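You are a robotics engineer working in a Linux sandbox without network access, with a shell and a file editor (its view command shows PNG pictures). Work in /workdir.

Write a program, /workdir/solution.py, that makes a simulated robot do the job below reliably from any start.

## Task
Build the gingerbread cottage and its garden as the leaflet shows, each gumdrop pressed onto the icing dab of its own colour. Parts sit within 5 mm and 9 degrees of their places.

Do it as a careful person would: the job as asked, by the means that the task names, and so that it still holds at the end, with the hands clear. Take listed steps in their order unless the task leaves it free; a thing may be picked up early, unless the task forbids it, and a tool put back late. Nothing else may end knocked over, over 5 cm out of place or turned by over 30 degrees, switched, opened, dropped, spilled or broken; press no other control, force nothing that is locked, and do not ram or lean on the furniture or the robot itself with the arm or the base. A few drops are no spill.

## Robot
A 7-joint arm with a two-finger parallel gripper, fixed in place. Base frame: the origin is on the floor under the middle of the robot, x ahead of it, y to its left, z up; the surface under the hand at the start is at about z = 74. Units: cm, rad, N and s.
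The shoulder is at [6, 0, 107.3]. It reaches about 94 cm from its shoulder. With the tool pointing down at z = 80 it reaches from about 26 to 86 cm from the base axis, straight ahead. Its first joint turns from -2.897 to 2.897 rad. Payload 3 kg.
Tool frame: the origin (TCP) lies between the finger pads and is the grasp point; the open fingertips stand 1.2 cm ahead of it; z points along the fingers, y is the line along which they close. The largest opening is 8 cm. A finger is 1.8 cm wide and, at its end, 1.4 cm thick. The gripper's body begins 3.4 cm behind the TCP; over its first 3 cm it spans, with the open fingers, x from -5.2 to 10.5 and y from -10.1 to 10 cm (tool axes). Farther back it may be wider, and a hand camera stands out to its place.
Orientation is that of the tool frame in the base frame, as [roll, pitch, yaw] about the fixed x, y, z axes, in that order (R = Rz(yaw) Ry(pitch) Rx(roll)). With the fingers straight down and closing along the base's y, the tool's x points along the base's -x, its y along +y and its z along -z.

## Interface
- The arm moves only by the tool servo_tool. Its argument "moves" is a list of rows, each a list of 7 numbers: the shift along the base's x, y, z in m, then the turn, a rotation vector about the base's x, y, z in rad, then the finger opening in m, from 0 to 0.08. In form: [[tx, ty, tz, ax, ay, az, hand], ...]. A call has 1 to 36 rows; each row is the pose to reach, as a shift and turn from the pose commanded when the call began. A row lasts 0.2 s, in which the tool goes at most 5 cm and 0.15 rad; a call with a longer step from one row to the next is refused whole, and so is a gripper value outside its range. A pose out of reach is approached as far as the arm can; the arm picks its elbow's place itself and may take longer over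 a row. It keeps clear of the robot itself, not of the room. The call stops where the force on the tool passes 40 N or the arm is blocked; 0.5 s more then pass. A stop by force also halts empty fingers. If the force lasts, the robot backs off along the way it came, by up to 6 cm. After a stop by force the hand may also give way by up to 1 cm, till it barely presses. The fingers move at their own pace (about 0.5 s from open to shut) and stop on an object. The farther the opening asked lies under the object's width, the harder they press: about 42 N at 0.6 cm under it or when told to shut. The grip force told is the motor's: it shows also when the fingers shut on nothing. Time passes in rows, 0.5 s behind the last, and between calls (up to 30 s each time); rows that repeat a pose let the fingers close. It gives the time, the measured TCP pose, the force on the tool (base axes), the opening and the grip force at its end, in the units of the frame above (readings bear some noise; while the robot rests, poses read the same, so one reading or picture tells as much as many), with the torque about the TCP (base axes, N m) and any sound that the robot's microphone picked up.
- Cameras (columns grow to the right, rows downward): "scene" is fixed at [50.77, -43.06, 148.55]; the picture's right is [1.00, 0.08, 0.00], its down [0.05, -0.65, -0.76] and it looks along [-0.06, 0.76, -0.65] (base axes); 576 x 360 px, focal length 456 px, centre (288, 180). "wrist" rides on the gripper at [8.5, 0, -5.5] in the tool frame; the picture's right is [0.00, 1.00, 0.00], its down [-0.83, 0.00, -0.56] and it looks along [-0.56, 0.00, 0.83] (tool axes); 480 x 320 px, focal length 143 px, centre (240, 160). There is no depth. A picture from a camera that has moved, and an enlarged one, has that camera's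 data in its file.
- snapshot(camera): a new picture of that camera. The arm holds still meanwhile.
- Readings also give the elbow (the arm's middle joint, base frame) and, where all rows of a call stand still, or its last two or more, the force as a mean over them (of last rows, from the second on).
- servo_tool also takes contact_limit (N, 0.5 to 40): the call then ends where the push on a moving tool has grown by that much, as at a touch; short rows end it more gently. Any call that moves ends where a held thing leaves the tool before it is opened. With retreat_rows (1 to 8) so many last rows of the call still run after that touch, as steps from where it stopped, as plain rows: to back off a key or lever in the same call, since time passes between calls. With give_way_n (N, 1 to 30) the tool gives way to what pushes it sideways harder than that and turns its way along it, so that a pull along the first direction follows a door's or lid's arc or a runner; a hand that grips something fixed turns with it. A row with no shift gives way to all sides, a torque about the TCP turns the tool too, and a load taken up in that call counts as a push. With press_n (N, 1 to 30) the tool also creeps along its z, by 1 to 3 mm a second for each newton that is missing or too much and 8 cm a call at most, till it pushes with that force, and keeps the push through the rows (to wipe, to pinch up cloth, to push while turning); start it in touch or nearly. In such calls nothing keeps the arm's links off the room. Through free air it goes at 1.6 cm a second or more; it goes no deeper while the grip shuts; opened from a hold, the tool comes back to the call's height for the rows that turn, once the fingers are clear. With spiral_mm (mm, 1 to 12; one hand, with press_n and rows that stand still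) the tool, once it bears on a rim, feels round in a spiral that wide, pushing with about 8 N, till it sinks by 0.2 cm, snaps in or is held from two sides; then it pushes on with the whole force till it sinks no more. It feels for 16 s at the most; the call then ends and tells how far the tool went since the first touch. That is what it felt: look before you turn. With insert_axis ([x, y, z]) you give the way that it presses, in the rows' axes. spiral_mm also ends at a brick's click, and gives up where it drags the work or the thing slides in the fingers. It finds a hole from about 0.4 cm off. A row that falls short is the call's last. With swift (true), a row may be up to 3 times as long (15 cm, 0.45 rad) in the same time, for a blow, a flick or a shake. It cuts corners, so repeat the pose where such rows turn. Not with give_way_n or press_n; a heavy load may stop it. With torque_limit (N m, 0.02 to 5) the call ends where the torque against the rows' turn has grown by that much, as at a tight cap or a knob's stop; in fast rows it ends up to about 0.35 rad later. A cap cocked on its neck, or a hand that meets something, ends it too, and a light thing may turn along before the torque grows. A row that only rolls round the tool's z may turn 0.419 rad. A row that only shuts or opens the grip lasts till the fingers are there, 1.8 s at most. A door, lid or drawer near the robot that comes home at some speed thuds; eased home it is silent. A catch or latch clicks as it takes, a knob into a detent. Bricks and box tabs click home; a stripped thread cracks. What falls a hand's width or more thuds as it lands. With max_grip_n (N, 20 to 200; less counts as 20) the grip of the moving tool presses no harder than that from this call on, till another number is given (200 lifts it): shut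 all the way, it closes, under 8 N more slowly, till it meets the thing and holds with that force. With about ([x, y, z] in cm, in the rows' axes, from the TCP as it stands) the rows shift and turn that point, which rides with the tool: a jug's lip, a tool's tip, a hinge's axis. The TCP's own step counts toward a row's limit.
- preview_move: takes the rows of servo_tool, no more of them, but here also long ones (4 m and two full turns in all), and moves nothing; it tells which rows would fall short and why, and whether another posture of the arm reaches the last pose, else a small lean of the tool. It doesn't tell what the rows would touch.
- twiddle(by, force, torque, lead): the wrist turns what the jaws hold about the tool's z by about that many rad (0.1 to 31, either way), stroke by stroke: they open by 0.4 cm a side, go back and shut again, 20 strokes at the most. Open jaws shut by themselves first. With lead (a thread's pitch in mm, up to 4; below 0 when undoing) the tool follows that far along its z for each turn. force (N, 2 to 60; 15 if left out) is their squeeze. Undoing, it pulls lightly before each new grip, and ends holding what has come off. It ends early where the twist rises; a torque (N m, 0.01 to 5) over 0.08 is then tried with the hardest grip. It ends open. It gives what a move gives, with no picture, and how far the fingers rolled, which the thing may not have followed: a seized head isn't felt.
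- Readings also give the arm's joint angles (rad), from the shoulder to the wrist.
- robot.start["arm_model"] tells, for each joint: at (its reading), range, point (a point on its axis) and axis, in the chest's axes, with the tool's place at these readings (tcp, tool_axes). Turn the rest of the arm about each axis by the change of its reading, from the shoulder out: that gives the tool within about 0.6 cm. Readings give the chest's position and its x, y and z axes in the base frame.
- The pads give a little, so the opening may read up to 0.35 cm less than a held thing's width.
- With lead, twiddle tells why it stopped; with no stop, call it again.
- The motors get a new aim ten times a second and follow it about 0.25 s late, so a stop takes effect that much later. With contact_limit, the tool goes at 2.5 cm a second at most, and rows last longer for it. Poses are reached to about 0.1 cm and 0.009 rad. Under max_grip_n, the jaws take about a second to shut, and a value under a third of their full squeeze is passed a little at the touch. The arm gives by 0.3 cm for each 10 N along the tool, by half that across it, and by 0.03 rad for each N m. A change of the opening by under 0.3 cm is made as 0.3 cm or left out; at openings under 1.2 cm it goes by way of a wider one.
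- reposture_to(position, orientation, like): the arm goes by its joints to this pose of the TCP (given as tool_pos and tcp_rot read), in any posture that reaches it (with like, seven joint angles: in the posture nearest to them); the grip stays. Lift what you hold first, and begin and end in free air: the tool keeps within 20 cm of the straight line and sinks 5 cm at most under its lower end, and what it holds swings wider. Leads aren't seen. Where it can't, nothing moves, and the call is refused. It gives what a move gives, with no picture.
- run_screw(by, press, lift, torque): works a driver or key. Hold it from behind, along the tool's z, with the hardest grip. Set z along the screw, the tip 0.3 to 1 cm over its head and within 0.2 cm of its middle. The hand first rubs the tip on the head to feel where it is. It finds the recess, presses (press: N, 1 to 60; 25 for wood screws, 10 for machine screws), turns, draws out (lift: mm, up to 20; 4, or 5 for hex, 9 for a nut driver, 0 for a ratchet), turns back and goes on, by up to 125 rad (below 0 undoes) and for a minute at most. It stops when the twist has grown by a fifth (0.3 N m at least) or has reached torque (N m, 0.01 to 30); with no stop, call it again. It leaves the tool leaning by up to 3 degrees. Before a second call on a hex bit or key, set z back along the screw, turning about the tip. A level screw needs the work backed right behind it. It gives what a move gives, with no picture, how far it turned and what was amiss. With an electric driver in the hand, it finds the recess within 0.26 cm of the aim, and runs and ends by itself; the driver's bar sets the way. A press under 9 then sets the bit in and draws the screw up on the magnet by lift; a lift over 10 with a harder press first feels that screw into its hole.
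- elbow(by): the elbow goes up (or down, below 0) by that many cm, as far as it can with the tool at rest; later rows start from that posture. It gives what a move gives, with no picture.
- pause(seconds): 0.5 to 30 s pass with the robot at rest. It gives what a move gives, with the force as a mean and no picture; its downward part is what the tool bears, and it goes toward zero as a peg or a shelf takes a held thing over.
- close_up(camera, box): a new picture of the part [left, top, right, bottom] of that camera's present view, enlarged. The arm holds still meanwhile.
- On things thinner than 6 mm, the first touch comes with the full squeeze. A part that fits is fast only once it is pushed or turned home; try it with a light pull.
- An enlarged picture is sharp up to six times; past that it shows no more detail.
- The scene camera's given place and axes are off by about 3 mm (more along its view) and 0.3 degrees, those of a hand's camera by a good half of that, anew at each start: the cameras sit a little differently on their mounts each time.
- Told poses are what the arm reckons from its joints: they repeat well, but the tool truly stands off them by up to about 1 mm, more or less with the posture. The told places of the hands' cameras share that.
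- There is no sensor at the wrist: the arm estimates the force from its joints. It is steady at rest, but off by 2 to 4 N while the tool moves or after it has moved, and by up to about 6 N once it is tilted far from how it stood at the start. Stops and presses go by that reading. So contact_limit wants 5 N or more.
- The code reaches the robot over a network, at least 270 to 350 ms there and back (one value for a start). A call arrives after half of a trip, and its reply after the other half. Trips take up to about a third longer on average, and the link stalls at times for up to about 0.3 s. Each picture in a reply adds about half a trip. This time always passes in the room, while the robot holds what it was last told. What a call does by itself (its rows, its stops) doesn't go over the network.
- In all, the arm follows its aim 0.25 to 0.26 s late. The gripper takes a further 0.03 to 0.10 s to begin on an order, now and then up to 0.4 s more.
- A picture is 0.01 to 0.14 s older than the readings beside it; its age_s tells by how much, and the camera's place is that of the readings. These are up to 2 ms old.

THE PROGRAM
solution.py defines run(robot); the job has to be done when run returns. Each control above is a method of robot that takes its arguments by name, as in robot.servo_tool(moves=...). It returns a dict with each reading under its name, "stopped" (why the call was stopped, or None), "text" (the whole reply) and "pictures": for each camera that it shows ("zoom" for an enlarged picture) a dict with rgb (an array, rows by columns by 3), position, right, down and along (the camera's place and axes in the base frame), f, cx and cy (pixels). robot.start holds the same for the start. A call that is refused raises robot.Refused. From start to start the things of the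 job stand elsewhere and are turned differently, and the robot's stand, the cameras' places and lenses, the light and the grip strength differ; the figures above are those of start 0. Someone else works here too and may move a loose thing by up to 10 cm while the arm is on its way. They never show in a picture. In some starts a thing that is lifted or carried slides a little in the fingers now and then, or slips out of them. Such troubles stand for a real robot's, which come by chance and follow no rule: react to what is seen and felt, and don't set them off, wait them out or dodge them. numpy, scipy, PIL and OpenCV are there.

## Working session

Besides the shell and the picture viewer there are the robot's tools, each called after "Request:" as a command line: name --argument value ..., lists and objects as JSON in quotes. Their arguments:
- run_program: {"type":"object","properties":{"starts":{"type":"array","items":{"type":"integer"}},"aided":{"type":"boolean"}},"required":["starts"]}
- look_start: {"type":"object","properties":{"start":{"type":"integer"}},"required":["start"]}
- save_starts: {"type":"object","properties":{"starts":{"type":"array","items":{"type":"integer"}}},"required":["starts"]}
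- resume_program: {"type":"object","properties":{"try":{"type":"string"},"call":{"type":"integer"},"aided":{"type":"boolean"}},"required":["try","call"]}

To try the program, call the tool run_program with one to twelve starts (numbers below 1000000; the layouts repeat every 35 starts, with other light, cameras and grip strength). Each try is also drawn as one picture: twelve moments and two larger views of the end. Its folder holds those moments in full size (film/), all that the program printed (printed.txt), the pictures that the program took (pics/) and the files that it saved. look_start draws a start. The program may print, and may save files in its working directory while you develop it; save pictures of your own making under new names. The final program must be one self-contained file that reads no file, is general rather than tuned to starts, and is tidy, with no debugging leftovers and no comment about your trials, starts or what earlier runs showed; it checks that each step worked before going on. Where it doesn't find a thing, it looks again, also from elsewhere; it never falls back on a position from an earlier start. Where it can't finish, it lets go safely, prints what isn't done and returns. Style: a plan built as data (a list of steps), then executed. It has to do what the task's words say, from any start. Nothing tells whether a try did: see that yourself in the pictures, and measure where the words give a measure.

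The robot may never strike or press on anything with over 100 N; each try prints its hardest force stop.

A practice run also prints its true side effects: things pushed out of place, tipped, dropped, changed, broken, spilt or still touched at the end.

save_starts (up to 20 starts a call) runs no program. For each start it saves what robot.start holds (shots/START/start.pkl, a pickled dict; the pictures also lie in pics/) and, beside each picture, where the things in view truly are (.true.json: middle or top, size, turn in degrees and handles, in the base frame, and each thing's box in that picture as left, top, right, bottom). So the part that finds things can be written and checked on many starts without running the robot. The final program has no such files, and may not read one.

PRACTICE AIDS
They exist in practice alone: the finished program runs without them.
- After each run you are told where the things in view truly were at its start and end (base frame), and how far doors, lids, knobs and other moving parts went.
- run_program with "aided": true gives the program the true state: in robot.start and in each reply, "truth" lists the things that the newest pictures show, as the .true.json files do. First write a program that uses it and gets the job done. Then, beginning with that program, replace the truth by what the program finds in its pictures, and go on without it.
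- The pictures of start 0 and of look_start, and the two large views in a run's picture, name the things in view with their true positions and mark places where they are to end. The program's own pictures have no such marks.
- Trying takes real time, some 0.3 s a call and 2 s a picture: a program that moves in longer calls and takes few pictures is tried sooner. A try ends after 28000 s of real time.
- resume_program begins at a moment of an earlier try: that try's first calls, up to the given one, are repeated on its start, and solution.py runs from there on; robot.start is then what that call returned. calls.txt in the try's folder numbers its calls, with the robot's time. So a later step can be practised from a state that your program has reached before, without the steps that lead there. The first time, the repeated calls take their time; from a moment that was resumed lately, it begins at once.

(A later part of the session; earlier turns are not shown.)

```bash
cd /workdir; cat src/d_scene.py
```

```text
# ------------------------------------------------------------------ what is where

FULL_TURN = np.arange(45) * 2 * np.pi / 45
# how a thing is searched for: its yaws, pixels per cm, and the slack of its fit (shifts and turns, in its own axes)
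SEARCH = {
    "board": (FULL_TURN, 1.6, [0.5, 0.5, 0.1, 0.002, 0.002, 0.04]),
    "rack": (FULL_TURN, 2.0, [0.5, 0.5, 0.05, 0.002, 0.002, 0.04]),
    "roof": (FULL_TURN[:23], 3.0, [0.5, 0.5, 0.1, 0.01, 0.01, 0.05]),
    "wafer": (FULL_TURN[:23], 3.5, [0.5, 0.5, 0.06, 0.001, 0.02, 0.05]),
    "gumdrop": ([0.0], 5.0, [0.5, 0.5, 0.3, 0.001, 0.001, 0.001]),
}
IN_RACK = [0.4, 0.2, 0.05, 0.03, 0.004, 0.02]


class Thing:
    """A thing with its pose, which rides with its carrier: the rack that it stands in, or the board."""

    def __init__(self, name, carrier=None, local=None):
        self.name, self.kind, self.shape = name, name.split()[-1], SHAPES[name]
        self.carrier, self.local = carrier, local
        self.on_edge = any(name == part for content in RACKS.values() for part, _ in content)
        self.placed = False

    @property
    def T(self):
        if self.carrier is None:
            return self.local
        return None if self.carrier.T is None else self.carrier.T @ self.local

    @T.setter
    def T(self, T):
        self.local = T if self.carrier is None else inv(self.carrier.T) @ T

    @property
    def cloud(self):
        return apply(self.T, self.shape.cloud)


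def box_round(point, half, height=0.0):
    return point + np.array(list(itertools.product((-half, half), (-half, half), (-height, height))))


def clearance(tool, boxes, cloud):
    """How far each of the boxes, given in the tool's frame, is from the cloud and the table."""
    local = apply(inv(tool), cloud)
    local = local[((local > boxes[:, 0::2].min(0) - 3) & (local < boxes[:, 1::2].max(0) + 3)).all(1), None]
    beyond = np.maximum(boxes[:, 0::2] - local, local - boxes[:, 1::2])
    distance = np.linalg.norm(np.maximum(beyond, 0), axis=2) + np.minimum(beyond.max(2), 0)
    lowest = np.minimum(boxes[:, 0::2] * tool[2, :3], boxes[:, 1::2] * tool[2, :3]).sum(1) + tool[2, 3]
    return np.minimum(distance.min(0, initial=3.0), lowest - TABLE)


class Scene:
    """Knows the things on the table, finds them and moves the hand about between them."""

    def __init__(self, robot):
        self.arm = Arm(robot)
        self.camera = Camera(self.arm)
        self.board, self.leaflet = Thing("board"), Thing("leaflet")
        self.things = [self.board, self.leaflet]
        for name, content in RACKS.items():
            rack = Thing(name)
            self.things += [rack] + [Thing(part, rack, shift(0, y, 0.8)) for part, y in content]
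        self.things += [Thing(name) for name in ("roof", "roof", "wafer", *(colour + " gumdrop" for colour in DABS))]
        self.held, self.hold = None, np.eye(4)

    def others(self, *without):
        return [thing for thing in self.things if thing.T is not None and thing is not self.held and thing not in without]

    def obstacles(self, *without):
        return np.concatenate([np.zeros((0, 3))] + [thing.cloud for thing in self.others(*without)])

    def blockers(self, thing):
        """The prisms that may hide a part of the thing from the camera."""
        near = self.arm.aim[:3, 3] if thing is self.held else thing.T[:3, 3]
        prisms = [prism for other in self.others(thing) if np.linalg.norm((other.T[:3, 3] - near)[:2]) < 28
                  for prism in other.shape.placed(other.T) if prism.high - prism.low > 0.02]
        if self.held not in (None, thing):
            prisms += self.held.shape.placed(self.arm.aim @ self.hold)
        return prisms

    def boxes(self):
        """The hand with what it holds."""
        boxes = hand_boxes(self.arm.gap)
        if self.held:
            cloud = apply(self.hold, self.held.shape.cloud)
            boxes = np.r_[boxes, [np.c_[cloud.min(0), cloud.max(0)].ravel()]]
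        return boxes

    def route(self, goal):
        """Poses up, across and down to the goal, high enough to pass over everything and within reach."""
        arm, cloud, boxes, routes = self.arm, self.obstacles(), self.boxes(), []
        joints = arm.solve(goal)
        for rise, inward in itertools.product(np.arange(0, 41, 2), (0, 4, 9)):
            height = min(arm.aim[2, 3], goal[2, 3]) + rise
            start, end = (shift(z=max(0, height - T[2, 3])) @ T for T in (arm.aim, goal))
            way = arm.arc(start, end, joints, inward)
            if rise == 40 or all(clearance(T, boxes, cloud).min() > 2.5 for T in [start, way[-1], *way]):
                routes.append(arm.line(arm.aim, start, 2.5) + [start] + way + arm.line(end, goal, 2.5))
                if all(arm.solve(T) is not None for T in way[1:-1:2]):
                    return routes[-1]
                if len(routes) == 6:
                    break
        return routes[0]

    def travel(self, goal):
        for _ in range(3):
            if not self.held:
                self.arm.raise_elbow()
            stop = self.arm.follow(self.route(goal))
            if stop != "fell short":
                break
            self.note("short", self.arm.joints, (self.arm.tool - goal)[:3, 3])
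            self.arm.raise_elbow()
        if stop:
            raise Trouble(f"the arm was stopped on its way ({stop})")

    def viewpoints(self, point, height, slant=0.0, facing=None):
        """Poses from which the camera looks at the point, the handiest first, each from another side."""
        arm, cloud, boxes, found = self.arm, self.obstacles(), self.boxes(), []
        headings = arm.azimuth(point) + np.arange(4) * np.pi / 2 if facing is None else facing
        for heading in headings:
            for tilt, more, extra in ((-0.3, 0, 0), (-0.3, 0, 6), (0, 0.3, 0), (0.2, 0.5, 0), (-0.6, -0.3, 0), (0, 0.4, 8)):
                eye = point + (height + extra) * (UP - np.tan(slant + more) * rot(z=heading)[:3, 0])
                T = shift(*eye) @ hand_down(heading, tilt + 0.7 * slant) @ shift(*-MOUNT[:3, 3])
                q = arm.solve(T)
                if slant + more < 1 and q is not None and q[3] > 1.0 and clearance(T, boxes, cloud).min() > 2.5:
                    found.append((abs(q[6] - arm.joints[6]) + 5 * abs(more) + 0.1 * extra, T))
                    break
        return [T for _, T in sorted(found, key=lambda pair: pair[0])]

    def spot(self, thing, view, near, radius):
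        """Searches the picture for the thing, with all that it carries. Returns a score and the pose."""
        yaws, scale, _ = SEARCH[thing.kind]
        prisms = thing.shape.prisms + [prism for other in self.things if other.carrier is thing
                                       for prism in other.shape.placed(other.local)]
        taken = [(other.T, other.shape.high[:2] + min(thing.shape.high[:2]) / 2) for other in self.others(thing)
                 if other.kind in ("board", "rack") or other.name == thing.name]
        return search(view, prisms, np.r_[near[:2], TABLE + 2 * (thing is self.board)], radius, yaws, scale, taken)

    def refit(self, thing, views, reach, slack=None, enough=0.5):
        """Fits the thing's pose to the pictures. Returns whether it is there."""
        slack = SEARCH[thing.kind][2] if slack is None else slack
        T, share = fit(views, thing.shape, thing.T, slack, reach, self.blockers(thing))
        self.note("refit", thing.name, share, (inv(thing.T) @ T)[:3, 3], rotvec(inv(thing.T) @ T))
        if share > enough:
            thing.T = T
        return share > enough

    def turn_right_way(self, rack, view):
        """A rack looks the same either way round, so the outlines of the biscuits in it decide."""
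        def agreement(T):
            rack.T = T
            return sum(fit([view], part.shape, part.T, IN_RACK, 0.5, self.blockers(part))[1]
                       for part in self.others() if part.carrier is rack)

        rack.T = max((rack.T, rack.T @ rot(z=np.pi)), key=agreement)

    def sweep(self, azimuth, offsets):
        """Pictures from high up, at these angles round the shoulder."""
        for offset in offsets:
            point = self.arm.polar(azimuth + offset, 60, TABLE)
            self.travel(shift(*point + 42 * UP) @ hand_down(azimuth + offset + np.pi / 2, -0.3) @ shift(*-MOUNT[:3, 3]))
            yield self.camera.shoot(apply(shift(*point) @ rot(z=azimuth + offset), box_round(0, 1) * [32, 20, 0]))

    def survey(self):
        """Finds the board, where the fixed camera points or else anywhere in reach, and then all the rest."""
        arm, fixed = self.arm, self.arm.robot.start["pictures"]["scene"]
        focus = np.array(fixed["position"]) + np.array(fixed["along"]) * (TABLE - fixed["position"][2]) / fixed["along"][2]
        arm.move(shift(z=max(0, TABLE + 32 - arm.aim[2, 3])) @ arm.aim)
        for view in self.sweep(arm.azimuth(focus), (0, -0.4, 0.4, 0.8, -0.8, -1.2)):
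            score, T = self.spot(self.board, view, view.eye, 26)
            if score > 0.33:
                self.board.T = T
                if self.refit(self.board, [view], 1.0):
                    break
        else:
            raise Trouble("the cake board isn't in sight")
        icing = apply(self.board.T, np.mgrid[-13:13.1, -10:10.1, 0:1].reshape(3, -1).T)
        self.camera.white = self.camera.white * np.median(view.sample(view.project(icing)[None])[0], 0)
        calibrated, views = self.camera.calibrate(), []
        for view in self.sweep(arm.azimuth(self.board.T[:3, 3]), (-0.7, -0.35, 0, 0.35, 0.7)):
            views.append(view)
            calibrated = calibrated or self.camera.calibrate()
        self.find_leaflet()
        for thing in self.things[2:]:
            if thing.carrier is None:
                score, T = max((self.spot(thing, view, view.eye, 32) for view in views), key=lambda pair: pair[0])
                thing.T = T if score > 0.4 else None
                self.note("survey", thing.name, score, T[:3, 3])

    def find_leaflet(self):
        """The leaflet stands behind the board and is only in the way; its foot tells where."""
        arm, middle = self.arm, self.board.T[:3, 3]
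        azimuth = arm.azimuth(middle)
        near = arm.polar(azimuth, arm.radius(middle) + 24, TABLE)
        self.travel(shift(*arm.polar(azimuth, arm.radius(middle) - 5, TABLE + 36)) @ hand_down(azimuth, -0.1))
        view = self.camera.shoot(box_round(near, 34))
        foot = Prism("paper", rectangle(-21, 21, 0, 4), -0.3, 0, self.leaflet.shape.prisms[0].frame)
        score, T = search(view, [foot], near, 12, azimuth - np.pi / 2 + np.arange(-5, 6) * 0.14, 1.5)
        self.note("leaflet", score, T[:3, 3], self.camera.white, self.camera.amend[:3, 3])
        if score > 0.25:
            self.leaflet.T = T
            self.refit(self.leaflet, [view], 2.0, [2, 2, 0.05, 0.003, 0.003, 0.1])

    def locate(self, thing):
        """Finds a thing on the table afresh: where it last was, from two sides, then all over. Returns the picture."""
        for wide in (False, True):
            if wide:
                views = self.sweep(self.arm.azimuth(self.board.T[:3, 3]), (0.9, 0.55, 0.2, -0.15, -0.5, -0.85))
                score, T = max((self.spot(thing, view, view.eye, 34) for view in views), key=lambda pair: pair[0])
                thing.T = T if score > 0.3 else None
            if thing.T is None:
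                continue
            near, size = thing.T[:3, 3], max(thing.shape.high[:2])
            for viewpoint in self.viewpoints(near, 22 + size)[:2]:
                self.travel(viewpoint)
                view = self.camera.shoot(box_round(near, 8 + size / 2))
                score, T = self.spot(thing, view, near, 12)
                self.note("spot", thing.name, score, T[:3, 3] - near)
                if score > 0.4:
                    thing.T = T
                    if self.refit(thing, [view], 0.7):
                        if thing.kind == "rack":
                            self.turn_right_way(thing, view)
                        return view
        raise Trouble(f"the {thing.name} isn't in sight")

    def examine(self, thing):
        """Measures a part that should stand in its rack or on the board, a biscuit by its face. Returns the picture."""
        middle, expected, blockers = apply(thing.T, thing.shape.middle), thing.T, self.blockers(thing)
        marks = apply(expected, thing.shape.marks[:, 0] + 0.1 * unit(thing.shape.marks[:, 2:].sum(1)))

        def hidden(T):
            return np.any([prism.hides((T @ MOUNT)[:3, 3], marks) for prism in blockers], 0).mean().round(1)

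        if thing.on_edge:
            viewpoints = self.viewpoints(middle, 19, 0.65, yaw_of(expected) + np.pi / 2 + np.array([0, np.pi, 0.5, np.pi - 0.5]))
            slack, starts = [0.5, 0.1, 0.4, 0.04, 0.08, 0.03], [shift(), shift(z=1), shift(1.3), shift(-1.3)]
            starts += [shift(-2 * tilt, 0, 0.5) @ rot(y=tilt) for tilt in (0.2, -0.2, 0.4, -0.4)]
        else:
            viewpoints = self.viewpoints(middle, 19, 0.65) if thing.kind == "gumdrop" else self.viewpoints(middle, 22)
            slack, starts = [0.6, 0.6, 0.15, 0.03, 0.05, 0.08], [shift(), shift(1.2), shift(-1.2), shift(y=1.2), shift(y=-1.2)]
        for viewpoint in sorted(viewpoints, key=hidden)[:2]:
            self.travel(viewpoint)
            view = self.camera.shoot(np.r_[thing.cloud, box_round(middle, 5, 3)])
            self.refit(thing.carrier, [view], 0.4, [0.1, 0.1, 0.05, 0.001, 0.001, 0.003])
            blockers, best = self.blockers(thing), (None, 0.6)
            for start in starts:
                best = max(best, fit([view], thing.shape, thing.T @ start, slack, 0.9, blockers), key=lambda pair: pair[1])
                if best[1] > 0.8:
                    break
            if best[0] is not None:
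                self.note("examine", best[1], (inv(thing.T) @ best[0])[:3, 3], rotvec(inv(thing.T) @ best[0]))
                thing.T = best[0]
                return view
        raise Trouble(f"the {thing.name} isn't where it should be")
```

```bash
cd /workdir; cat src/e_plan.py; cat src/f_build.py
```

```text
# ------------------------------------------------------------------ the plan

Grip = namedtuple("Grip", "holds opening squeeze width turns")
# depth: how far the part sinks in; play: how far the hand may end short; corner: the one that enters a slot first
Way = namedtuple("Way", "entry descent depth play corner press", defaults=(0.0, 0.7, None, False))
Step = namedtuple("Step", "part goal way")

LEANS = np.arange(-5, 6) * 0.15


def holds(xs, zs, headings=(np.pi,), tilts=LEANS, rolls=(0,), cost=0.0, off_centre=0.015):
    """Poses of the tool in a part's axes, with the pads' middle at x, z; the first of each is the best liked."""
    return [(cost + off_centre * x ** 2 + 0.3 * abs(z - zs[0]) + 2 * abs(roll),
             shift(x, 0, z) @ hand_down(heading, tilt) @ rot(x=roll) @ shift(z=-0.3))
            for x, z, heading, tilt, roll in itertools.product(xs, zs, headings, tilts, rolls)]


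def by_faces(xs, zs, opening=1.5):
    return Grip(holds(xs, zs, (np.pi, 0), off_centre=0.25), opening, 0.46, 0.6, 2)


# opening and squeeze: what the jaws are asked for; width: of the part between them; turns: ways round that it is the same
GRIPS = {
    "wall": by_faces([0], [6.45, 6.75]),
    "window gable": by_faces([0], [8.7, 9.2]),
    "doorway gable": by_faces([0], [8.7, 9.2]),
    "door": by_faces([0, 0.6, -0.6], [4.75, 5.0, 5.25], 1.3),
    "forked tree": by_faces([0], [7.6, 7.9]),
    "pointed tree": by_faces([0], [8.2]),
    "fence": by_faces([0, 0.75, -0.75, 1.5, -1.5, 2.2, -2.2], [3.65, 3.3, 3.9]),
    "roof": Grip(holds([0], [1.85], tilts=LEANS + 0.05) + holds([0], [1.85], tilts=LEANS - 0.05)
                 + holds([0], [2.0], (np.pi / 2,), cost=0.3), 2.5, 1.44, 1.66, 2),
    "wafer": Grip(holds([0, 2.5, -2.5, 4.5, -4.5], [1.12, 1.35], rolls=(0, 0.13, -0.13, 0.24, -0.24)), 2.4, 1.2, 1.4, 2),
    **{colour + " gumdrop": Grip(holds([0], [1.42, 1.65]), 3.2, 1.75, 2.0, 24) for colour in DABS},
}


def into_slot(shape, goal):
    """One corner of the foot enters first and guides the rest. The part drops the last bit, as bending snaps it."""
    reach = np.abs(shape.cloud[shape.cloud[:, 2] < 0.1, 0]).max()
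    slant = np.clip(0.42 / reach, 0.08, 0.22)

    def corner(inward, height, tilt):
        return goal @ shift(reach - inward, 0, height) @ rot(y=tilt) @ shift(-reach)

    descent = [corner(0.3, 0.6, slant), corner(-0.02, 0.6, slant), corner(-0.06, 0.5, slant / 2), corner(-0.06, 0.3, 0)]
    return Way(corner(0.3, 1.35, slant), descent, 1.0, 0.125, np.array([reach, 0, 0]))


def over_notches(depth):
    return lambda _, goal: Way(shift(z=depth + 0.8) @ goal, [shift(z=depth / 2) @ goal, shift(z=0.2) @ goal], depth, 1.0)


def onto_rests(_, goal):
    return Way(shift(z=1.7) @ goal, [shift(z=0.22) @ goal])


def onto_icing(_, goal):
    return Way(shift(z=1.2) @ goal, [shift(z=0.05) @ goal], press=True)


def slot(index):
    x, y, half_x, half_y = SLOTS[index]
    return shift(x, y, -1.0) @ rot(z=np.pi / 2 * (half_y > half_x))


def roof(side):
    """A panel on the gables' slopes, against the stops at the eaves."""
    return HOUSE @ rot(z=side) @ shift(6.56, 0, 4.48) @ rot(y=np.radians(40)) @ shift(-4.15)


HOUSE = shift(-4.5, 3.5)
PLAN = [
    Step("wall", slot(0), into_slot),
    Step("wall", slot(1), into_slot),
    Step("window gable", HOUSE @ shift(y=4.8), over_notches(5.9)),
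    Step("doorway gable", HOUSE @ shift(y=-4.8), over_notches(5.9)),
    Step("door", slot(2), into_slot),
    Step("roof", roof(0), onto_rests),
    Step("roof", roof(np.pi), onto_rests),
    Step("wafer", HOUSE @ shift(z=9.9) @ rot(z=np.pi / 2), onto_rests),
    Step("forked tree", slot(3), into_slot),
    Step("pointed tree", slot(3) @ shift(z=1.0) @ rot(z=np.pi / 2), over_notches(7.0)),
    Step("fence", slot(4), into_slot),
    Step("fence", slot(5), into_slot),
    *(Step(colour + " gumdrop", shift(*DABS[colour], 0.3), onto_icing) for colour in ("red", "yellow", "green", "purple")),
]


# ------------------------------------------------------------------ building

NUDGES = (0, 0, 0.05, -0.05, 0.1, -0.1)
GIVE = 0.03  # cm for each N on the tool


def distance(shape, A, B):
    """How far the shape's farthest-moved point lies apart between two poses."""
    return np.linalg.norm(apply(A, shape.cloud) - apply(B, shape.cloud), axis=1).max()


def stance(thing):
    """The thing's pose once the fingers have closed on it, which stands a leaning biscuit up."""
    T = thing.T
    return T @ rot(x=-np.arctan2(T[2, 1], T[2, 2])) if thing.on_edge else T


def ways_round(thing):
    turns = GRIPS[thing.name].turns
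    return [rot(z=2 * np.pi * k / turns) for k in range(turns)]


def awkwardness(tools, boxes, cloud):
    """What speaks against coming down to these poses of the hand: its lean and all that is near it."""
    tools = [shift(z=7) @ tools[0], shift(z=3) @ tools[0], *tools]
    room = np.min([clearance(T, boxes, cloud) for T in tools], 0)
    fingers, body = room[:8].min(), room[8:].min()
    return lean(tools[-1]) ** 2 + 3 * max(0, 0.5 - fingers) ** 2 + 2 * max(0, 1 - body) ** 2 + 5 * (body < 0.25)


class Builder(Scene):
    """Carries out the steps of the plan."""

    def note(self, *a):
        pass

    def around(self, thing, T):
        """The points of all other things near the pose T."""
        cloud = self.obstacles(thing)
        return cloud[np.linalg.norm((cloud - T[:3, 3])[:, :2], axis=1) < 24]

    def within_reach(self, *tools, rises=(0, 9)):
        return all(self.arm.solve(shift(z=rise) @ T) is not None for T in tools for rise in rises)

    def choose(self, thing, step, failed):
        """The hold, and the ways round of the part and of its place, that suit both taking and placing it best."""
        grip = GRIPS[thing.name]
        boxes, body = hand_boxes(grip.opening), np.c_[thing.shape.low, thing.shape.high].reshape(1, 6)
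        starts = [stance(thing) @ turn for turn in ways_round(thing)]
        goals = [self.board.T @ step.goal @ turn for turn in ways_round(thing)]
        ways = [step.way(thing.shape, goal) for goal in goals]
        at_start, at_goal = self.around(thing, starts[0]), self.around(thing, goals[0])
        built = [other for other in self.others(thing) if other.carrier is self.board]
        crowding = [20 * max(0, 0.4 - min([clearance(way.entry, body, other.cloud)[0] for other in built], default=1))
                    for way in ways]
        prisms = [prism for other in built for prism in other.shape.placed(other.T)]

        def taking(k, G):
            tool = starts[k] @ G
            return awkwardness([tool], boxes, at_start) + sum(abs(tool[:3, 1] @ T[:3, 1]) > 0.9 for T in failed), [tool]

        def placing(k, G):
            entry, corner = ways[k].entry, ways[k].corner
            cost = awkwardness([entry @ G, goals[k] @ G], boxes, at_goal) + crowding[k]
            if corner is not None:
                eye, corner = (entry @ G @ MOUNT)[:3, 3], apply(entry, [corner * 1.05])
                cost += 0.5 * any(prism.hides(eye, corner)[0] for prism in prisms + thing.shape.placed(entry))
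                cost += 0.3 * (1 - unit(eye - corner[0])[2])
            return cost, [entry @ G, goals[k] @ G]

        def cheapest(rate, G, limit):
            for (cost, tools), k in sorted(((rate(k, G), k) for k in range(grip.turns)), key=lambda option: option[0][0]):
                if cost < limit and self.within_reach(*tools):
                    return cost, k
            return np.inf, 0

        best = (12.0, None, 0, 0)
        for cost, G in sorted(grip.holds, key=lambda hold: hold[0] + lean(hold[1]) ** 2):
            if cost + lean(G) ** 2 < best[0]:
                take, start = cheapest(taking, G, best[0] - cost)
                place, goal = cheapest(placing, G, best[0] - cost - take) if take < np.inf else (np.inf, 0)
                if place < np.inf:
                    best = (cost + take + place, G, start, goal)
        cost, G, start, goal = best
        if G is None:
            raise Trouble(f"the {thing.name} can't be reached")
        self.note("choose", thing.name, cost, G[:3, 3], G[2, 0], G[0, 0])
        return G, ways_round(thing)[start], step.goal @ ways_round(thing)[goal]

    def take(self, thing, step, failed):
        """Finds the part, grips and lifts it. Returns its place on the board, the way round that suits the grip."""
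        arm, grip = self.arm, GRIPS[thing.name]
        overview = self.locate(thing.carrier or thing)
        if thing.carrier and failed:
            overview = self.examine(thing)
        G, turn, goal = self.choose(thing, step, failed)
        thing.T = thing.T @ turn
        if thing.on_edge:
            arm.jaws(0.0)
        arm.jaws(grip.opening)
        self.travel(shift(z=3.5) @ stance(thing) @ G)
        view = self.camera.shoot(thing.cloud)
        if not (self.refit(thing, [view], 0.7, IN_RACK, 0.6) if thing.on_edge
                else self.refit(thing, [view], 0.6) and self.refit(thing, [overview, view], 0.4)):
            raise Trouble(f"the {thing.name} has been moved")
        tool = stance(thing) @ G
        mouth = shift(*(thing.T @ G - tool)[:3, 3]) @ tool
        arm.move(shift(z=3) @ mouth, shift(z=2) @ mouth, step=1.5)
        failed.append(tool)
        if arm.move(mouth, tool, step=0.6, contact_limit=8):
            raise Trouble(f"the fingers met something beside the {thing.name}")
        self.held, self.hold, self.gripped, self.origin = thing, inv(G), inv(G), stance(thing)
        arm.jaws(grip.squeeze)
        self.note("gripped", arm.gap, arm.reply["finger_force"])
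        if not self.has_hold() or abs(arm.gap - grip.width) > 0.05 + 0.05 * grip.width:
            self.let_go()
            raise Trouble(f"the fingers missed the {thing.name}")
        arm.move(shift(z=0.5) @ arm.aim, shift(z=3.5) @ arm.aim, step=1.0)
        self.check_grip()
        return goal

    def has_hold(self):
        return self.arm.grip_force > 0.6

    def check_grip(self):
        if not self.has_hold():
            raise Trouble(f"the {self.held.name} has slipped out of the fingers")

    def let_go(self):
        self.arm.jaws(GRIPS[self.held.name].opening)
        self.held = None
        self.arm.move(shift(z=0.6) @ self.arm.aim, shift(z=4) @ self.arm.aim, step=1.2)

    def sight(self, goal, way, reach=0.25):
        """Measures the board and the part in the fingers together. Returns the part's pose on the board."""
        self.check_grip()
        thing, T = self.held, self.arm.aim @ self.hold
        views = [self.camera.shoot(np.r_[apply(T, thing.shape.cloud), box_round((self.board.T @ goal)[:3, 3], 9)])]
        if way.corner is not None and reach < 0.5:
            views.append(self.camera.shoot(box_round(apply(T, way.corner), 1.5)))
        self.board_seen = self.refit(self.board, views, reach, np.array([1, 1, 0.4, 0.005, 0.005, 0.025]) * reach / 2)
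        blockers, slid = self.blockers(thing), 0.0
        if way.corner is None:
            slid = slide(views[0], thing.shape, self.gripped, blockers)
            slack = [0.08, 0.02, 0.08, 0.004, 0.006 if thing.on_edge else 0.03, 0.004, 0.01]
        else:
            slack = [0.02, 0.02, 0.02, 0.004, 0.006, 0.004, 0.08 + 0.3 * np.sin(lean(self.arm.aim))]

        def hold(x):
            return pose(x[:3], x[3:6]) @ shift(z=slid) @ self.gripped @ shift(x[6])

        numbers, share = adjust(views, thing.shape, lambda x, view: view.tool @ hold(x), slack, 0.35, blockers)
        self.hold = hold(numbers)
        self.note("slid" if slid else "sight", self.board_seen, slid, share, numbers[:3], numbers[3:])
        return inv(self.board.T) @ views[0].tool @ self.hold

    def reach_for(self, T):
        """The tool's pose that brings the held part to the pose T on the board."""
        return self.board.T @ T @ inv(self.hold)

    def hover(self, goal, way):
        """Carries the part to above its place, higher than all that is built, and makes sure of the board."""
        tallest = max(other.cloud[:, 2].max() for other in self.others() if self.board in (other, other.carrier))
        rise = max(3, tallest + 1.5 - apply(self.board.T @ way.entry, self.held.shape.cloud)[:, 2].min())
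        for _ in range(2):
            self.travel(self.reach_for(shift(z=rise) @ way.entry))
            self.sight(goal, way, reach=0.7)
            if self.board_seen:
                return
            self.locate(self.board)

    def line_up(self, goal, way):
        """Brings the held part to the start of its way in."""
        boxes, cloud = hand_boxes(GRIPS[self.held.name].opening), self.around(self.held, self.board.T @ goal)
        for _ in range(3):
            tools = [self.reach_for(T) for T in (way.entry, *way.descent)]
            if min(clearance(T, boxes, cloud)[8:].min() for T in tools) < 0.1 or not self.within_reach(*tools, rises=[0]):
                raise Trouble(f"the {self.held.name} has shifted too far in the fingers")
            self.arm.move(shift(z=0.6) @ tools[0], step=1.5)
            self.arm.move(tools[0], step=0.3)
            T = self.sight(goal, way)
            self.note("entry", (inv(way.entry) @ T)[:3, 3], distance(self.held.shape, T, way.entry))
            if distance(self.held.shape, T, way.entry) < 0.2:
                return

    def sink(self, depth):
        """Takes note that the part hangs lower in the fingers by depth."""
        tool = self.arm.aim
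        self.hold = self.gripped = inv(tool) @ shift(z=-depth) @ tool @ self.gripped

    def gauge(self, goal, way):
        """Stands the held biscuit on the icing beside its slot, which either shows or undoes a slide in the fingers."""
        arm, cloud = self.arm, self.around(self.held, self.board.T @ goal)
        self.hold = self.gripped
        tool = max((self.reach_for(goal @ shift(0, side, way.depth)) for side in (1.0, -1.0)),
                   key=lambda T: clearance(T, hand_boxes(arm.gap), cloud).min())
        arm.move(shift(z=2.2) @ tool, step=1.5)
        arm.move(shift(z=1.1) @ tool, step=0.4)
        stop = arm.move(tool, tool, step=0.2, contact_limit=8)
        self.note("gauge", stop and "STOP", arm.tool[2, 3] - tool[2, 3], arm.force)
        self.sink(max(0, arm.tool[2, 3] - tool[2, 3] - 0.04))
        arm.move(shift(z=0.8) @ arm.aim, step=0.4)

    def seat(self, goal, way):
        """Lowers the held part into its place; a hand that ends too high has met something on the way."""
        arm = self.arm
        free, start, tools = arm.force[2], arm.aim, [self.reach_for(T) for T in way.descent for _ in range(2)]
        stop = arm.move(*tools, step=0.4, contact_limit=9)
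        self.check_grip()
        short = arm.tool[2, 3] - tools[-1][2, 3] + GIVE * max(0, arm.force[2] - free)
        self.note("stage", stop and "STOP", short, arm.force[2] - free, (inv(tools[-1]) @ arm.tool)[:3, 3])
        if short > way.play:
            self.misses += 1
            self.sink(min(0, arm.tool[2, 3] - self.reach_for(shift(z=way.depth) @ goal)[2, 3]))
            arm.move(shift(z=max(0, start[2, 3] - arm.aim[2, 3])) @ arm.aim, step=0.6)
            raise Trouble(f"the {self.held.name} doesn't go into its place")

    def inspect(self, thing, goal):
        """Makes sure that the part that has been let go sits in its place."""
        thing.carrier, thing.local = self.board, goal
        self.examine(thing)
        error = inv(goal) @ thing.local
        off, turned = np.linalg.norm(apply(error, thing.shape.middle) - thing.shape.middle), np.linalg.norm(rotvec(error))
        self.note("inspect", off, turned)
        if off > 0.38 or turned > 0.12:
            raise Trouble(f"the {thing.name} doesn't sit in its place")

    def press(self, thing):
        """Pushes on the gumdrop's top with the shut fingers, a little harder each time, until it snaps fast."""
        arm, top = self.arm, shift(*apply(thing.T, thing.shape.high[2] * UP))
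        boxes, cloud, heading = hand_boxes(0.0), self.around(thing, top), arm.stance(arm.aim)[2]
        options = [(0.02 * abs(turn), top @ hand_down(heading + turn, tilt) @ shift(-0.58 * np.sign(tilt), 0, -1.2))
                   for turn in np.arange(-12, 12) * np.pi / 12 for tilt in LEANS]
        options.sort(key=lambda option: option[0] + awkwardness([shift(z=-0.2) @ option[1]], boxes, cloud))
        tool = next((T for _, T in options if self.within_reach(T)), None)
        if tool is None:
            raise Trouble(f"the {thing.name} can't be reached")
        arm.jaws(0.0)
        self.travel(shift(z=1.5) @ tool)
        arm.move(shift(z=0.3) @ tool, step=0.6)
        for depth in np.arange(0.3, 2.0, 0.15):
            arm.move(shift(z=-depth) @ tool, shift(z=-depth) @ tool, step=0.15)
            self.note("press", lean(tool), depth, arm.force, arm.tool[2, 3] - tool[2, 3])
            if "snap" in arm.heard or arm.force[2] > 34 or arm.tool[2, 3] < tool[2, 3] - 0.7:
                break
        arm.move(shift(z=0.5) @ tool, shift(z=4) @ tool, step=1.2)
        if "snap" not in arm.heard:
            raise Trouble(f"the {thing.name} doesn't snap on")

    def recover(self):
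        """Frees the hand after trouble; a part that it still holds goes back to where it came from."""
        arm, thing = self.arm, self.held
        arm.move(shift(z=2) @ arm.aim, step=1.0)
        if thing and self.has_hold():
            tool = self.origin @ inv(self.hold)
            self.travel(shift(z=3) @ tool)
            arm.move(shift(z=0.1) @ tool, step=0.5, contact_limit=8)
        if thing:
            if not thing.carrier:
                thing.T = shift(*(arm.aim[:3, 3] - thing.T[:3, 3])[:2]) @ thing.T
            self.let_go()

    def withdraw(self):
        """Lifts the hand well clear of everything."""
        arm = self.arm
        try:
            if self.held:
                self.recover()
            self.travel(shift(*arm.polar(arm.azimuth(arm.aim[:3, 3]), 50, TABLE + 34)) @ hand_down(arm.stance(arm.aim)[2]))
        except (Trouble, arm.robot.Refused) as trouble:
            print(f"The hand couldn't withdraw: {trouble}.")

    def do(self, step):
        """Carries out one step, starting it afresh after trouble."""
        thing = next(thing for thing in self.things if thing.name == step.part and not thing.placed)
        failed, self.misses, self.arm.heard = [], 0, ""
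        for attempts_left in range(5, -1, -1):
            try:
                goal = self.take(thing, step, failed)
                way = step.way(thing.shape, goal @ shift(y=NUDGES[self.misses]))
                self.hover(goal, way)
                if way.corner is not None:
                    self.gauge(goal, way)
                self.line_up(goal, way)
                self.seat(goal, way)
                self.let_go()
                self.inspect(thing, goal)
                if way.press and "snap" not in self.arm.heard:
                    self.press(thing)
                thing.placed, thing.local = True, goal
                return
            except Trouble as trouble:
                self.note("trouble", trouble)
                self.recover()
                if not attempts_left:
                    raise


def run(robot):
    builder, to_do = Builder(robot), list(PLAN)
    try:
        builder.survey()
        while to_do:
            builder.do(to_do[0])
            to_do.pop(0)
    except (Trouble, robot.Refused) as trouble:
        print(f"Stopped because {trouble}. Not done: {', '.join(step.part for step in to_do)}.")
    builder.withdraw()
```

```bash
cd /workdir; cat dev/main.py; cat dev/ed.py; cat dev/sum.py; cat dev/l1.py; cat dev/rp.py; cat dev/w2.py; cat dev/p1.py; cat dev/v1.py; ls; ls dev; df -h . | tail -1
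```

```text
# ---- dev hook
import pickle, traceback, copy, time as _time
_LOG=open('log.txt','w')
def _f(x):
    if isinstance(x,(np.ndarray,np.floating,float)): return str(np.round(x,3).tolist()).replace(', ',' ')
    return str(x)
class Spy:
    def __init__(s,r): s._r=r; s.start=r.start; s.Refused=r.Refused; s.n=0; s.now=r.start.get('truth',[]); s.rec=[('start',{},s.slim(r.start))]
    def slim(s,rep):
        rep=dict(rep); rep['pictures']={k:{a:b for a,b in p.items() if a!='rgb'} for k,p in rep.get('pictures',{}).items()}; return rep
    def __getattr__(s,k):
        f=getattr(s._r,k)
        def g(**kw):
            rep=f(**kw); s.n+=1; s.rec.append((k,kw,s.slim(rep)))
            if rep.get('truth'): s.now=rep['truth']
            for l in rep['text'].split('\n'):
                if 'heard' in l: log('SOUND',l[-100:])
            if rep.get('stopped'): log('STOP',str(rep['stopped'])[:100],rep['contact_force'])
            return rep
        return g
SPY=None
def log(*a): _LOG.write(f'{SPY.n if SPY else 0} '+' '.join(_f(x) for x in a)+'\n'); _LOG.flush()
Builder.note=lambda self,*a: log(*a)
Scene.note=lambda self,*a: log(*a)
_do=Builder.do
def _do2(self,step):
    log('=== STEP',step.part,'clock',self.arm.reply['clock'])
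    SPY.states[SPY.n]=(PLAN_INDEX(step),[(t.name,None if t.carrier is None else self.things.index(t.carrier),t.local) for t in self.things],self.camera.white,self.camera.amend,self.arm.aim,self.arm.opening)
    return _do(self,step)
PLAN_INDEX=lambda step:[k for k,s in enumerate(PLAN) if s is step][0]
Builder.do=_do2
_run=run
def run(robot):
    global SPY
    SPY=Spy(robot); SPY.states={}
    try: _run(SPY)
    except Exception: log('EXC',traceback.format_exc()[-900:])
    finally:
        log('END clock',SPY.rec[-1][2].get('clock')); pickle.dump((SPY.rec,SPY.states),open('rec.pkl','wb')); pickle.dump(SPY.shots,open('shots.pkl','wb'))
_init=Builder.__init__
def _init2(self,robot):
    _init(self,robot); SPY.b=self; SPY.shots={}
Builder.__init__=_init2
_shoot=Camera.shoot
def _shoot2(self,points):
    v=_shoot(self,points); b=SPY.b
    SPY.shots[SPY.n]=([(t.name,None if t.carrier is None else b.things.index(t.carrier),t.local) for t in b.things],None if b.held is None else b.things.index(b.held),b.hold,self.white,self.amend,b.arm.aim,b.arm.gap)
    return v
Camera.shoot=_shoot2

def edit(path,*pairs):
    path='/workdir/src/'+path; s=open(path).read()
    for a,b in zip(pairs[::2],pairs[1::2]):
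        assert a in s,(path,a)
        s=s.replace(a,b,1)
    open(path,'w').write(s)
def between(path,a,b,new):
    path='/workdir/src/'+path; s=open(path).read(); i=s.index(a); j=s.index(b,i); open(path,'w').write(s[:i]+new+s[j:])
A,B,C,D,E,F='a_core.py b_shapes.py c_view.py d_scene.py e_plan.py f_build.py'.split()
import sys,glob,re
for d in sorted(glob.glob(f'/workdir/runs/{sys.argv[1]}*')):
    o=d.split('/')[-1]+':'; P=None
    for l in open(d+'/log.txt'):
        w=l.split()
        if len(w)<2 or not w[0].isdigit(): continue
        n=w[0]
        if w[1]=='===': o+=f' |{n} '+''.join(x[:3] for x in w[3:w.index('clock')][:1])+' '
        elif w[1]=='stage': o+=('s' if w[2]=='None' else 'S')+(f'{float(w[3]):.2f}'[1:] if float(w[3])>.15 else '')
        elif w[1]=='entry': o+='e'
        elif w[1]=='slid': o+=f'~{float(w[3]):.1f}'
        elif w[1]=='pinch': o+='P' if float(w[2])>.52 else ''
        elif w[1]=='gauge': o+=('G' if w[2]!='None' else '')+(f'g{float(w[3]):.2f}' if abs(float(w[3]))>.1 else '')
        elif w[1]=='sight' and w[2]=='False': o+='B'
        elif w[1]=='inspect':
            if float(w[2])>.22 or float(w[3])>.06: o+=f'({float(w[2]):.2f} r{float(w[3]):.2f})'
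        elif w[1]=='trouble': o+=f'<{n} '+' '.join(w[2:])[:70].replace('the ','')+'>'
        elif w[1]=='SOUND': o+=f'!' if 'snap' in l else f'<{n} {l.strip().split("SOUND")[1][-40:]}>'
        elif w[1]=='press': P=l
        elif w[1]=='STOP' and 'as much as was asked' not in l: o+=f'<{n} STOP {l.split(":")[1][:32] if ":" in l else l[:50]}>'
        elif w[1]=='EXC': o+=' EXC '+[x for x in open(d+'/log.txt').read().split('EXC')[1].split('\n') if x.strip()][-2][-80:]
        elif w[1]=='END': o+=f' END {n}'
    p=open(d+'/printed.txt').read().strip()
    print(o+('\n   PRINTED: '+p[-300:] if p else ''))
from s1 import *
from scipy.spatial import cKDTree
def site(b,goal,R=2.5):
    tree=cKDTree(apply(goal,b.held.shape.cloud)); marks=[]; prisms=[]
    for t in [b.board]+[o for o in b.others() if o.carrier is b.board]:
        L=np.eye(4) if t is b.board else t.local
        rows=t.shape.marks@L[:3,:3].T; rows[:,0]+=L[:3,3]
        near=tree.query(rows[:,0])[0]<R
        marks+=[(c,rows[near&(t.shape.colours==c)]) for c in set(t.shape.colours[near]) if c!='foil']
    return Shape(b.board.shape.prisms[:1],marks)
def step_goal(b):
    c=[s.goal for s in PLAN if s.part==b.held.name]; P=inv(b.board.T)@b.arm.aim@b.hold
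    return min(c,key=lambda g:np.linalg.norm((g-P)[:2,3]))
if __name__=='__main__':
  for run in sorted(os.path.basename(r) for k in sys.argv[2:] for r in glob.glob(f'/workdir/runs/{k}*')):
    S=sorted(shots(run)); o=''
    for ep in episodes(run):
        if sys.argv[1] not in ep[0][1]: continue
        last=ep[-1][0]; bl,_=at(run,min(m for m in S if m>last)); o+=' |'
        for n,*_ in ep:
            b,v=at(run,n); g=step_goal(b); sh=site(b,g); b.board.T=bl.board.T
            B=b.blockers(b.board); sg=trace(v,sh,bl.board.T,.3,B)
            T,share=fit([v],sh,bl.board.T,[.2,.2,.02,1e-4,1e-4,.002],.4,B)
            e=(inv(bl.board.T@g)@T@g)[:3,3]; o+=f' {n}:{e[0]:.2f},{e[1]:.2f}[{0 if sg is None else len(sg["zoom"])},{share:.1f}]'
    print(run[4:],o[:330])
from lib import *
import json, os
def load(run):
    d=glob.glob(f'/workdir/runs/{run}*')[0]; rec,states=pickle.load(open(d+'/rec.pkl','rb'))
    return d,rec,states
def reply(d,rec,n):
    rep=dict(rec[n][2])
    if n==0: rep['pictures']={k:dict(p,rgb=np.array(Image.open(f'{d}/pics/000_{k}.png').convert('RGB'))) for k,p in rep['pictures'].items()}
    elif rec[n][0]=='close_up':
        f=sorted(glob.glob(d+'/pics/*_zoom.png'),key=lambda f:int(os.path.basename(f).split('_')[0]))[sum(x[0]=='close_up' for x in rec[:n])]
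        rep['pictures']={'zoom':dict(rep['pictures']['zoom'],rgb=np.array(Image.open(f).convert('RGB')))}
    return rep
class Diverged(Exception): pass
class Replay:
    Refused=ValueError
    def __init__(s,run,n=0): s.d,s.rec,s.states=load(run); s.n=n; s.start=reply(s.d,s.rec,0)
    def __getattr__(s,k):
        def g(**kw):
            s.n+=1
            if s.n>=len(s.rec) or s.rec[s.n][0]!=k: raise Diverged(s.n)
            return reply(s.d,s.rec,s.n)
        return g
def _f(x):
    if isinstance(x,(np.ndarray,np.floating,float)): return str(np.round(x,3).tolist()).replace(', ',' ')
    return str(x)
def builder(run,n,quiet=False):
    """Builder at the step that began at or before call n"""
    r=Replay(run); n0=max(k for k in r.states if k<=n); r.n=n0; b=Builder(r)
    idx,things,b.camera.white,b.camera.amend,aim,b.arm.opening=r.states[n0]
    for t,(nm_,c,l) in zip(b.things,things): t.carrier=None if c is None else b.things[c]; t.local=l
    b.arm.read([x for x in r.rec[:n0+1] if x[0]!='close_up'][-1][2]); b.arm.aim=aim
    b.note=(lambda *a:None) if quiet else lambda *a:print(r.n,*map(_f,a))
    return b,r,PLAN[idx]
_C={}
def at(run,n,quiet=True):
    """Builder in the state just after picture n, and that view"""
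    if run not in _C: r=Replay(run); _C[run]=(r,pickle.load(open(r.d+'/shots.pkl','rb')))
    r,shots=_C[run]; b=Builder(r); things,held,b.hold,b.camera.white,b.camera.amend,b.arm.aim,gap=shots[n]; r.n=n
    for t,(nm_,c,l) in zip(b.things,things): t.carrier=None if c is None else b.things[c]; t.local=l
    b.held=None if held is None else b.things[held]; b.arm.read([x for x in r.rec[:n+1] if 'joint angles' in x[2]][-1][2]); b.arm.gap=gap
    b.note=(lambda *a:None) if quiet else lambda *a:print(r.n,*map(_f,a))
    return b,View(reply(r.d,r.rec,n)['pictures']['zoom'],b.camera.white,b.camera.amend,gap)
def shots(run):
    d=glob.glob(f'/workdir/runs/{run}*')[0]; return pickle.load(open(d+'/shots.pkl','rb'))
from rp import *
run,a,b,name=sys.argv[1],int(sys.argv[2]),int(sys.argv[3]),sys.argv[4]
d,rec,st=load(run)
for n in range(a,b+1):
    k,kw,r=rec[n]
    if 'tool_pos' not in r: continue
    L=[t for t in r.get('truth',[]) if name in t['name'] and np.linalg.norm(np.array(t['centre'])-r['tool_pos'])<12]
    B=[t for t in r.get('truth',[]) if 'board' in t['name']]
    print(n,len(kw.get('moves',[])),np.round(r['tool_pos'],2),np.round(r['contact_force'],1),r['finger_gap'],[(t['centre'],t['tilt']) for t in L],[(t['centre'][:2],t['yaw']) for t in B])
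from lib import *
import time, json
os=__import__('os'); os.chdir('/workdir')
from o3 import tr
class R0: pass
def scene(s):
    r=R0(); r.start=pickle.load(open(f'/workdir/shots/{s}/start.pkl','rb')); b=Builder(r); T=tr(s)
    b.board.T=tpose([t for t in T if 'board' in t['name']][0])
    for rack in [t for t in b.things if t.kind=='rack']:
        names=[n for n,y in RACKS[rack.name]]; L=[t for t in T if nm(t) in names]
        c=np.mean([t['centre'] for t in L],0); F=shift(c[0],c[1],74)@rot(z=np.radians(L[0]['yaw']))
        k=[t for t in L if nm(t) in('doorway gable','forked tree')][0]; y=dict(RACKS[rack.name])[nm(k)]
        if apply(inv(F),k['centre'])[1]*y<0: F=F@rot(z=np.pi)
        rack.T=F
    used=[]
    for th in b.things:
        if th.kind in('roof','wafer','gumdrop'):
            L=[t for t in T if nm(t)==th.name and t not in used]
            if L: th.T=tpose(L[0]); used.append(L[0])
            else: th.T=shift(*b.arm.polar(b.arm.azimuth(b.board.T[:3,3])-.8,60,74))
    az=b.arm.azimuth(b.board.T[:3,3]); u=np.array([np.cos(az),np.sin(az),0]); far=(b.board.cloud@u).max()
    p=b.board.T[:3,3]+u*(far-b.board.T[:3,3]@u+3); b.leaflet.T=shift(p[0],p[1],74)@rot(z=az-np.pi/2)
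    v=View(r.start['pictures']['scene'],np.array([200,200,195.]),np.eye(4),8); v.hand=[]
    icing=apply(b.board.T, np.mgrid[-13:13.1, -10:10.1, 0:1].reshape(3, -1).T); w=np.array([200,200,195.])*np.median(v.sample(v.project(icing)[None])[0],0)
    v=View(r.start['pictures']['scene'],w,np.eye(4),8); v.hand=[]
    foot = Prism("paper", rectangle(-21, 21, 0, 4), -0.3, 0, b.leaflet.shape.prisms[0].frame)
    sc,F=search(v,[foot],b.arm.polar(az,b.arm.radius(b.board.T[:3,3])+24,74),12,az-np.pi/2+np.arange(-5,6)*.14,1.5)
    F,q=fit([v],b.leaflet.shape,F,[2,2,.05,.003,.003,.1],2); b.lq=q
    if q>.5: b.leaflet.T=F
    return b
if __name__=='__main__':
  for s in map(int,sys.argv[1:]):
    b=scene(s); o=f'{s}({b.lq:.1f}):'
    for step in PLAN:
        th=next(t for t in b.things if t.name==step.part and t.carrier is not b.board); t0=time.time()
        try: G,turn,goal=b.choose(th,step,[])
        except Trouble as e: o+=f' {e} r={b.arm.radius(th.T[:3,3]):.0f} rel={np.degrees(wrap(yaw_of(th.T)-b.arm.azimuth(th.T[:3,3]))):.0f}'; th.carrier,th.local,th.placed=b.board,step.goal,True; continue
        way=step.way(th.shape,goal); bx=hand_boxes(GRIPS[th.name].opening); cl=b.obstacles(th)
        c1=clearance(th.T@turn@G,bx,cl); c2=np.min([clearance(b.board.T@P@G,bx,cl) for P in (way.entry,goal)],0)
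        tl=np.arccos(-G[2,2]*.99999)*np.sign(G[2,0])
        if (th.name=="fence" or min(c1[8:].min(),c2[8:].min())<.6 or min(c1[:8].min(),c2[:8].min())<0): o+=f' {th.name[:5]}[{tl:.2f}{"" if G[0,0]>0 else "far"} {c1[:8].min():.1f}/{c1[8:].min():.1f} {c2[:8].min():.1f}/{c2[8:].min():.1f}'+(f' x{G[0,3]:.1f}' if th.name in('fence','door') else '')+(f' t{time.time()-t0:.0f}' if time.time()-t0>8 else '')+']'
        th.carrier,th.local,th.placed=b.board,goal,True
    print(o,flush=True)
from rp import *
def show(run,ns,cols=4,scale=.8,k=1):
    S=shots(run); ims=[]; tags=[]
    for n in ns:
        nx=min([m for m in S if m>n] or [n]); b,v=at(run,n); b2,_=at(run,nx); items=[]
        if b.held:
            i=b.things.index(b.held); same=b2.held is not None and b2.things.index(b2.held)==i
            items.append((b.held.shape,v.tool@(b2.hold if same else b.hold),b.blockers(b.held)))
        items.append((b.board.shape,b2.board.T,b.blockers(b.board)))
        for t in b2.things[2:]:
            if t is not b2.held and t.T is not None and not(b.held and b.things.index(b.held)==b2.things.index(t)) and np.linalg.norm((t.T-v.tool)[:2,3])<4 and t.kind!='rack': items.append((t.shape,t.T,b2.blockers(t)))
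        ims.append(overlay(v,items,k) if OV else np.clip(v.rgb*200,0,255).astype(np.uint8)); tags.append(n)
    sheet(ims,cols,tags,scale)
OV=True
if __name__=='__main__':
    run=sys.argv[1]; a=sys.argv[2:]
    if 'raw' in a: OV=False; a.remove('raw')
    S=sorted(shots(run)); ns=[]
    for x in a:
        if '-' in x: lo,hi=map(int,x.split('-')); ns+=[n for n in S if lo<=n<=hi]
        else: ns.append(int(x))
    show(run,ns,cols=min(4,len(ns)) if len(ns)>4 else 2,scale=.75 if len(ns)>4 else 1.3)
__pycache__
dev
mk.sh
pics
runs
shots
solution.py
src
start0
stats.py
an.py
an2.py
an3.py
an4.py
an5.py
an6.py
b1.py
b2.py
b3.py
b4.py
base.py
c1.py
c2.py
cal1.py
cal2.py
cal3.py
col1.py
d1.py
d2.py
d3.py
ds.py
e_tmp.py
ed.py
f1.py
f2.py
first2.py
g1.py
hook.py
l1.py
lib.py
main.py
mont.py
o1.py
o2.py
o3.py
o4.py
p1.py
p2.py
q1.py
r1.py
r2.py
r3.py
res.sh
rp.py
s1.py
s2.py
s3.py
s4.py
s5.py
sum.py
t1.py
t2.py
t3.py
t4.py
t5.py
t6.py
tools.py
v1.py
w1.py
w2.py
w3.py
x_bend.py
x_bend2.py
x_miss.py
x_press.py
/dev/vda        252G  3.1G   79G   4% /
```

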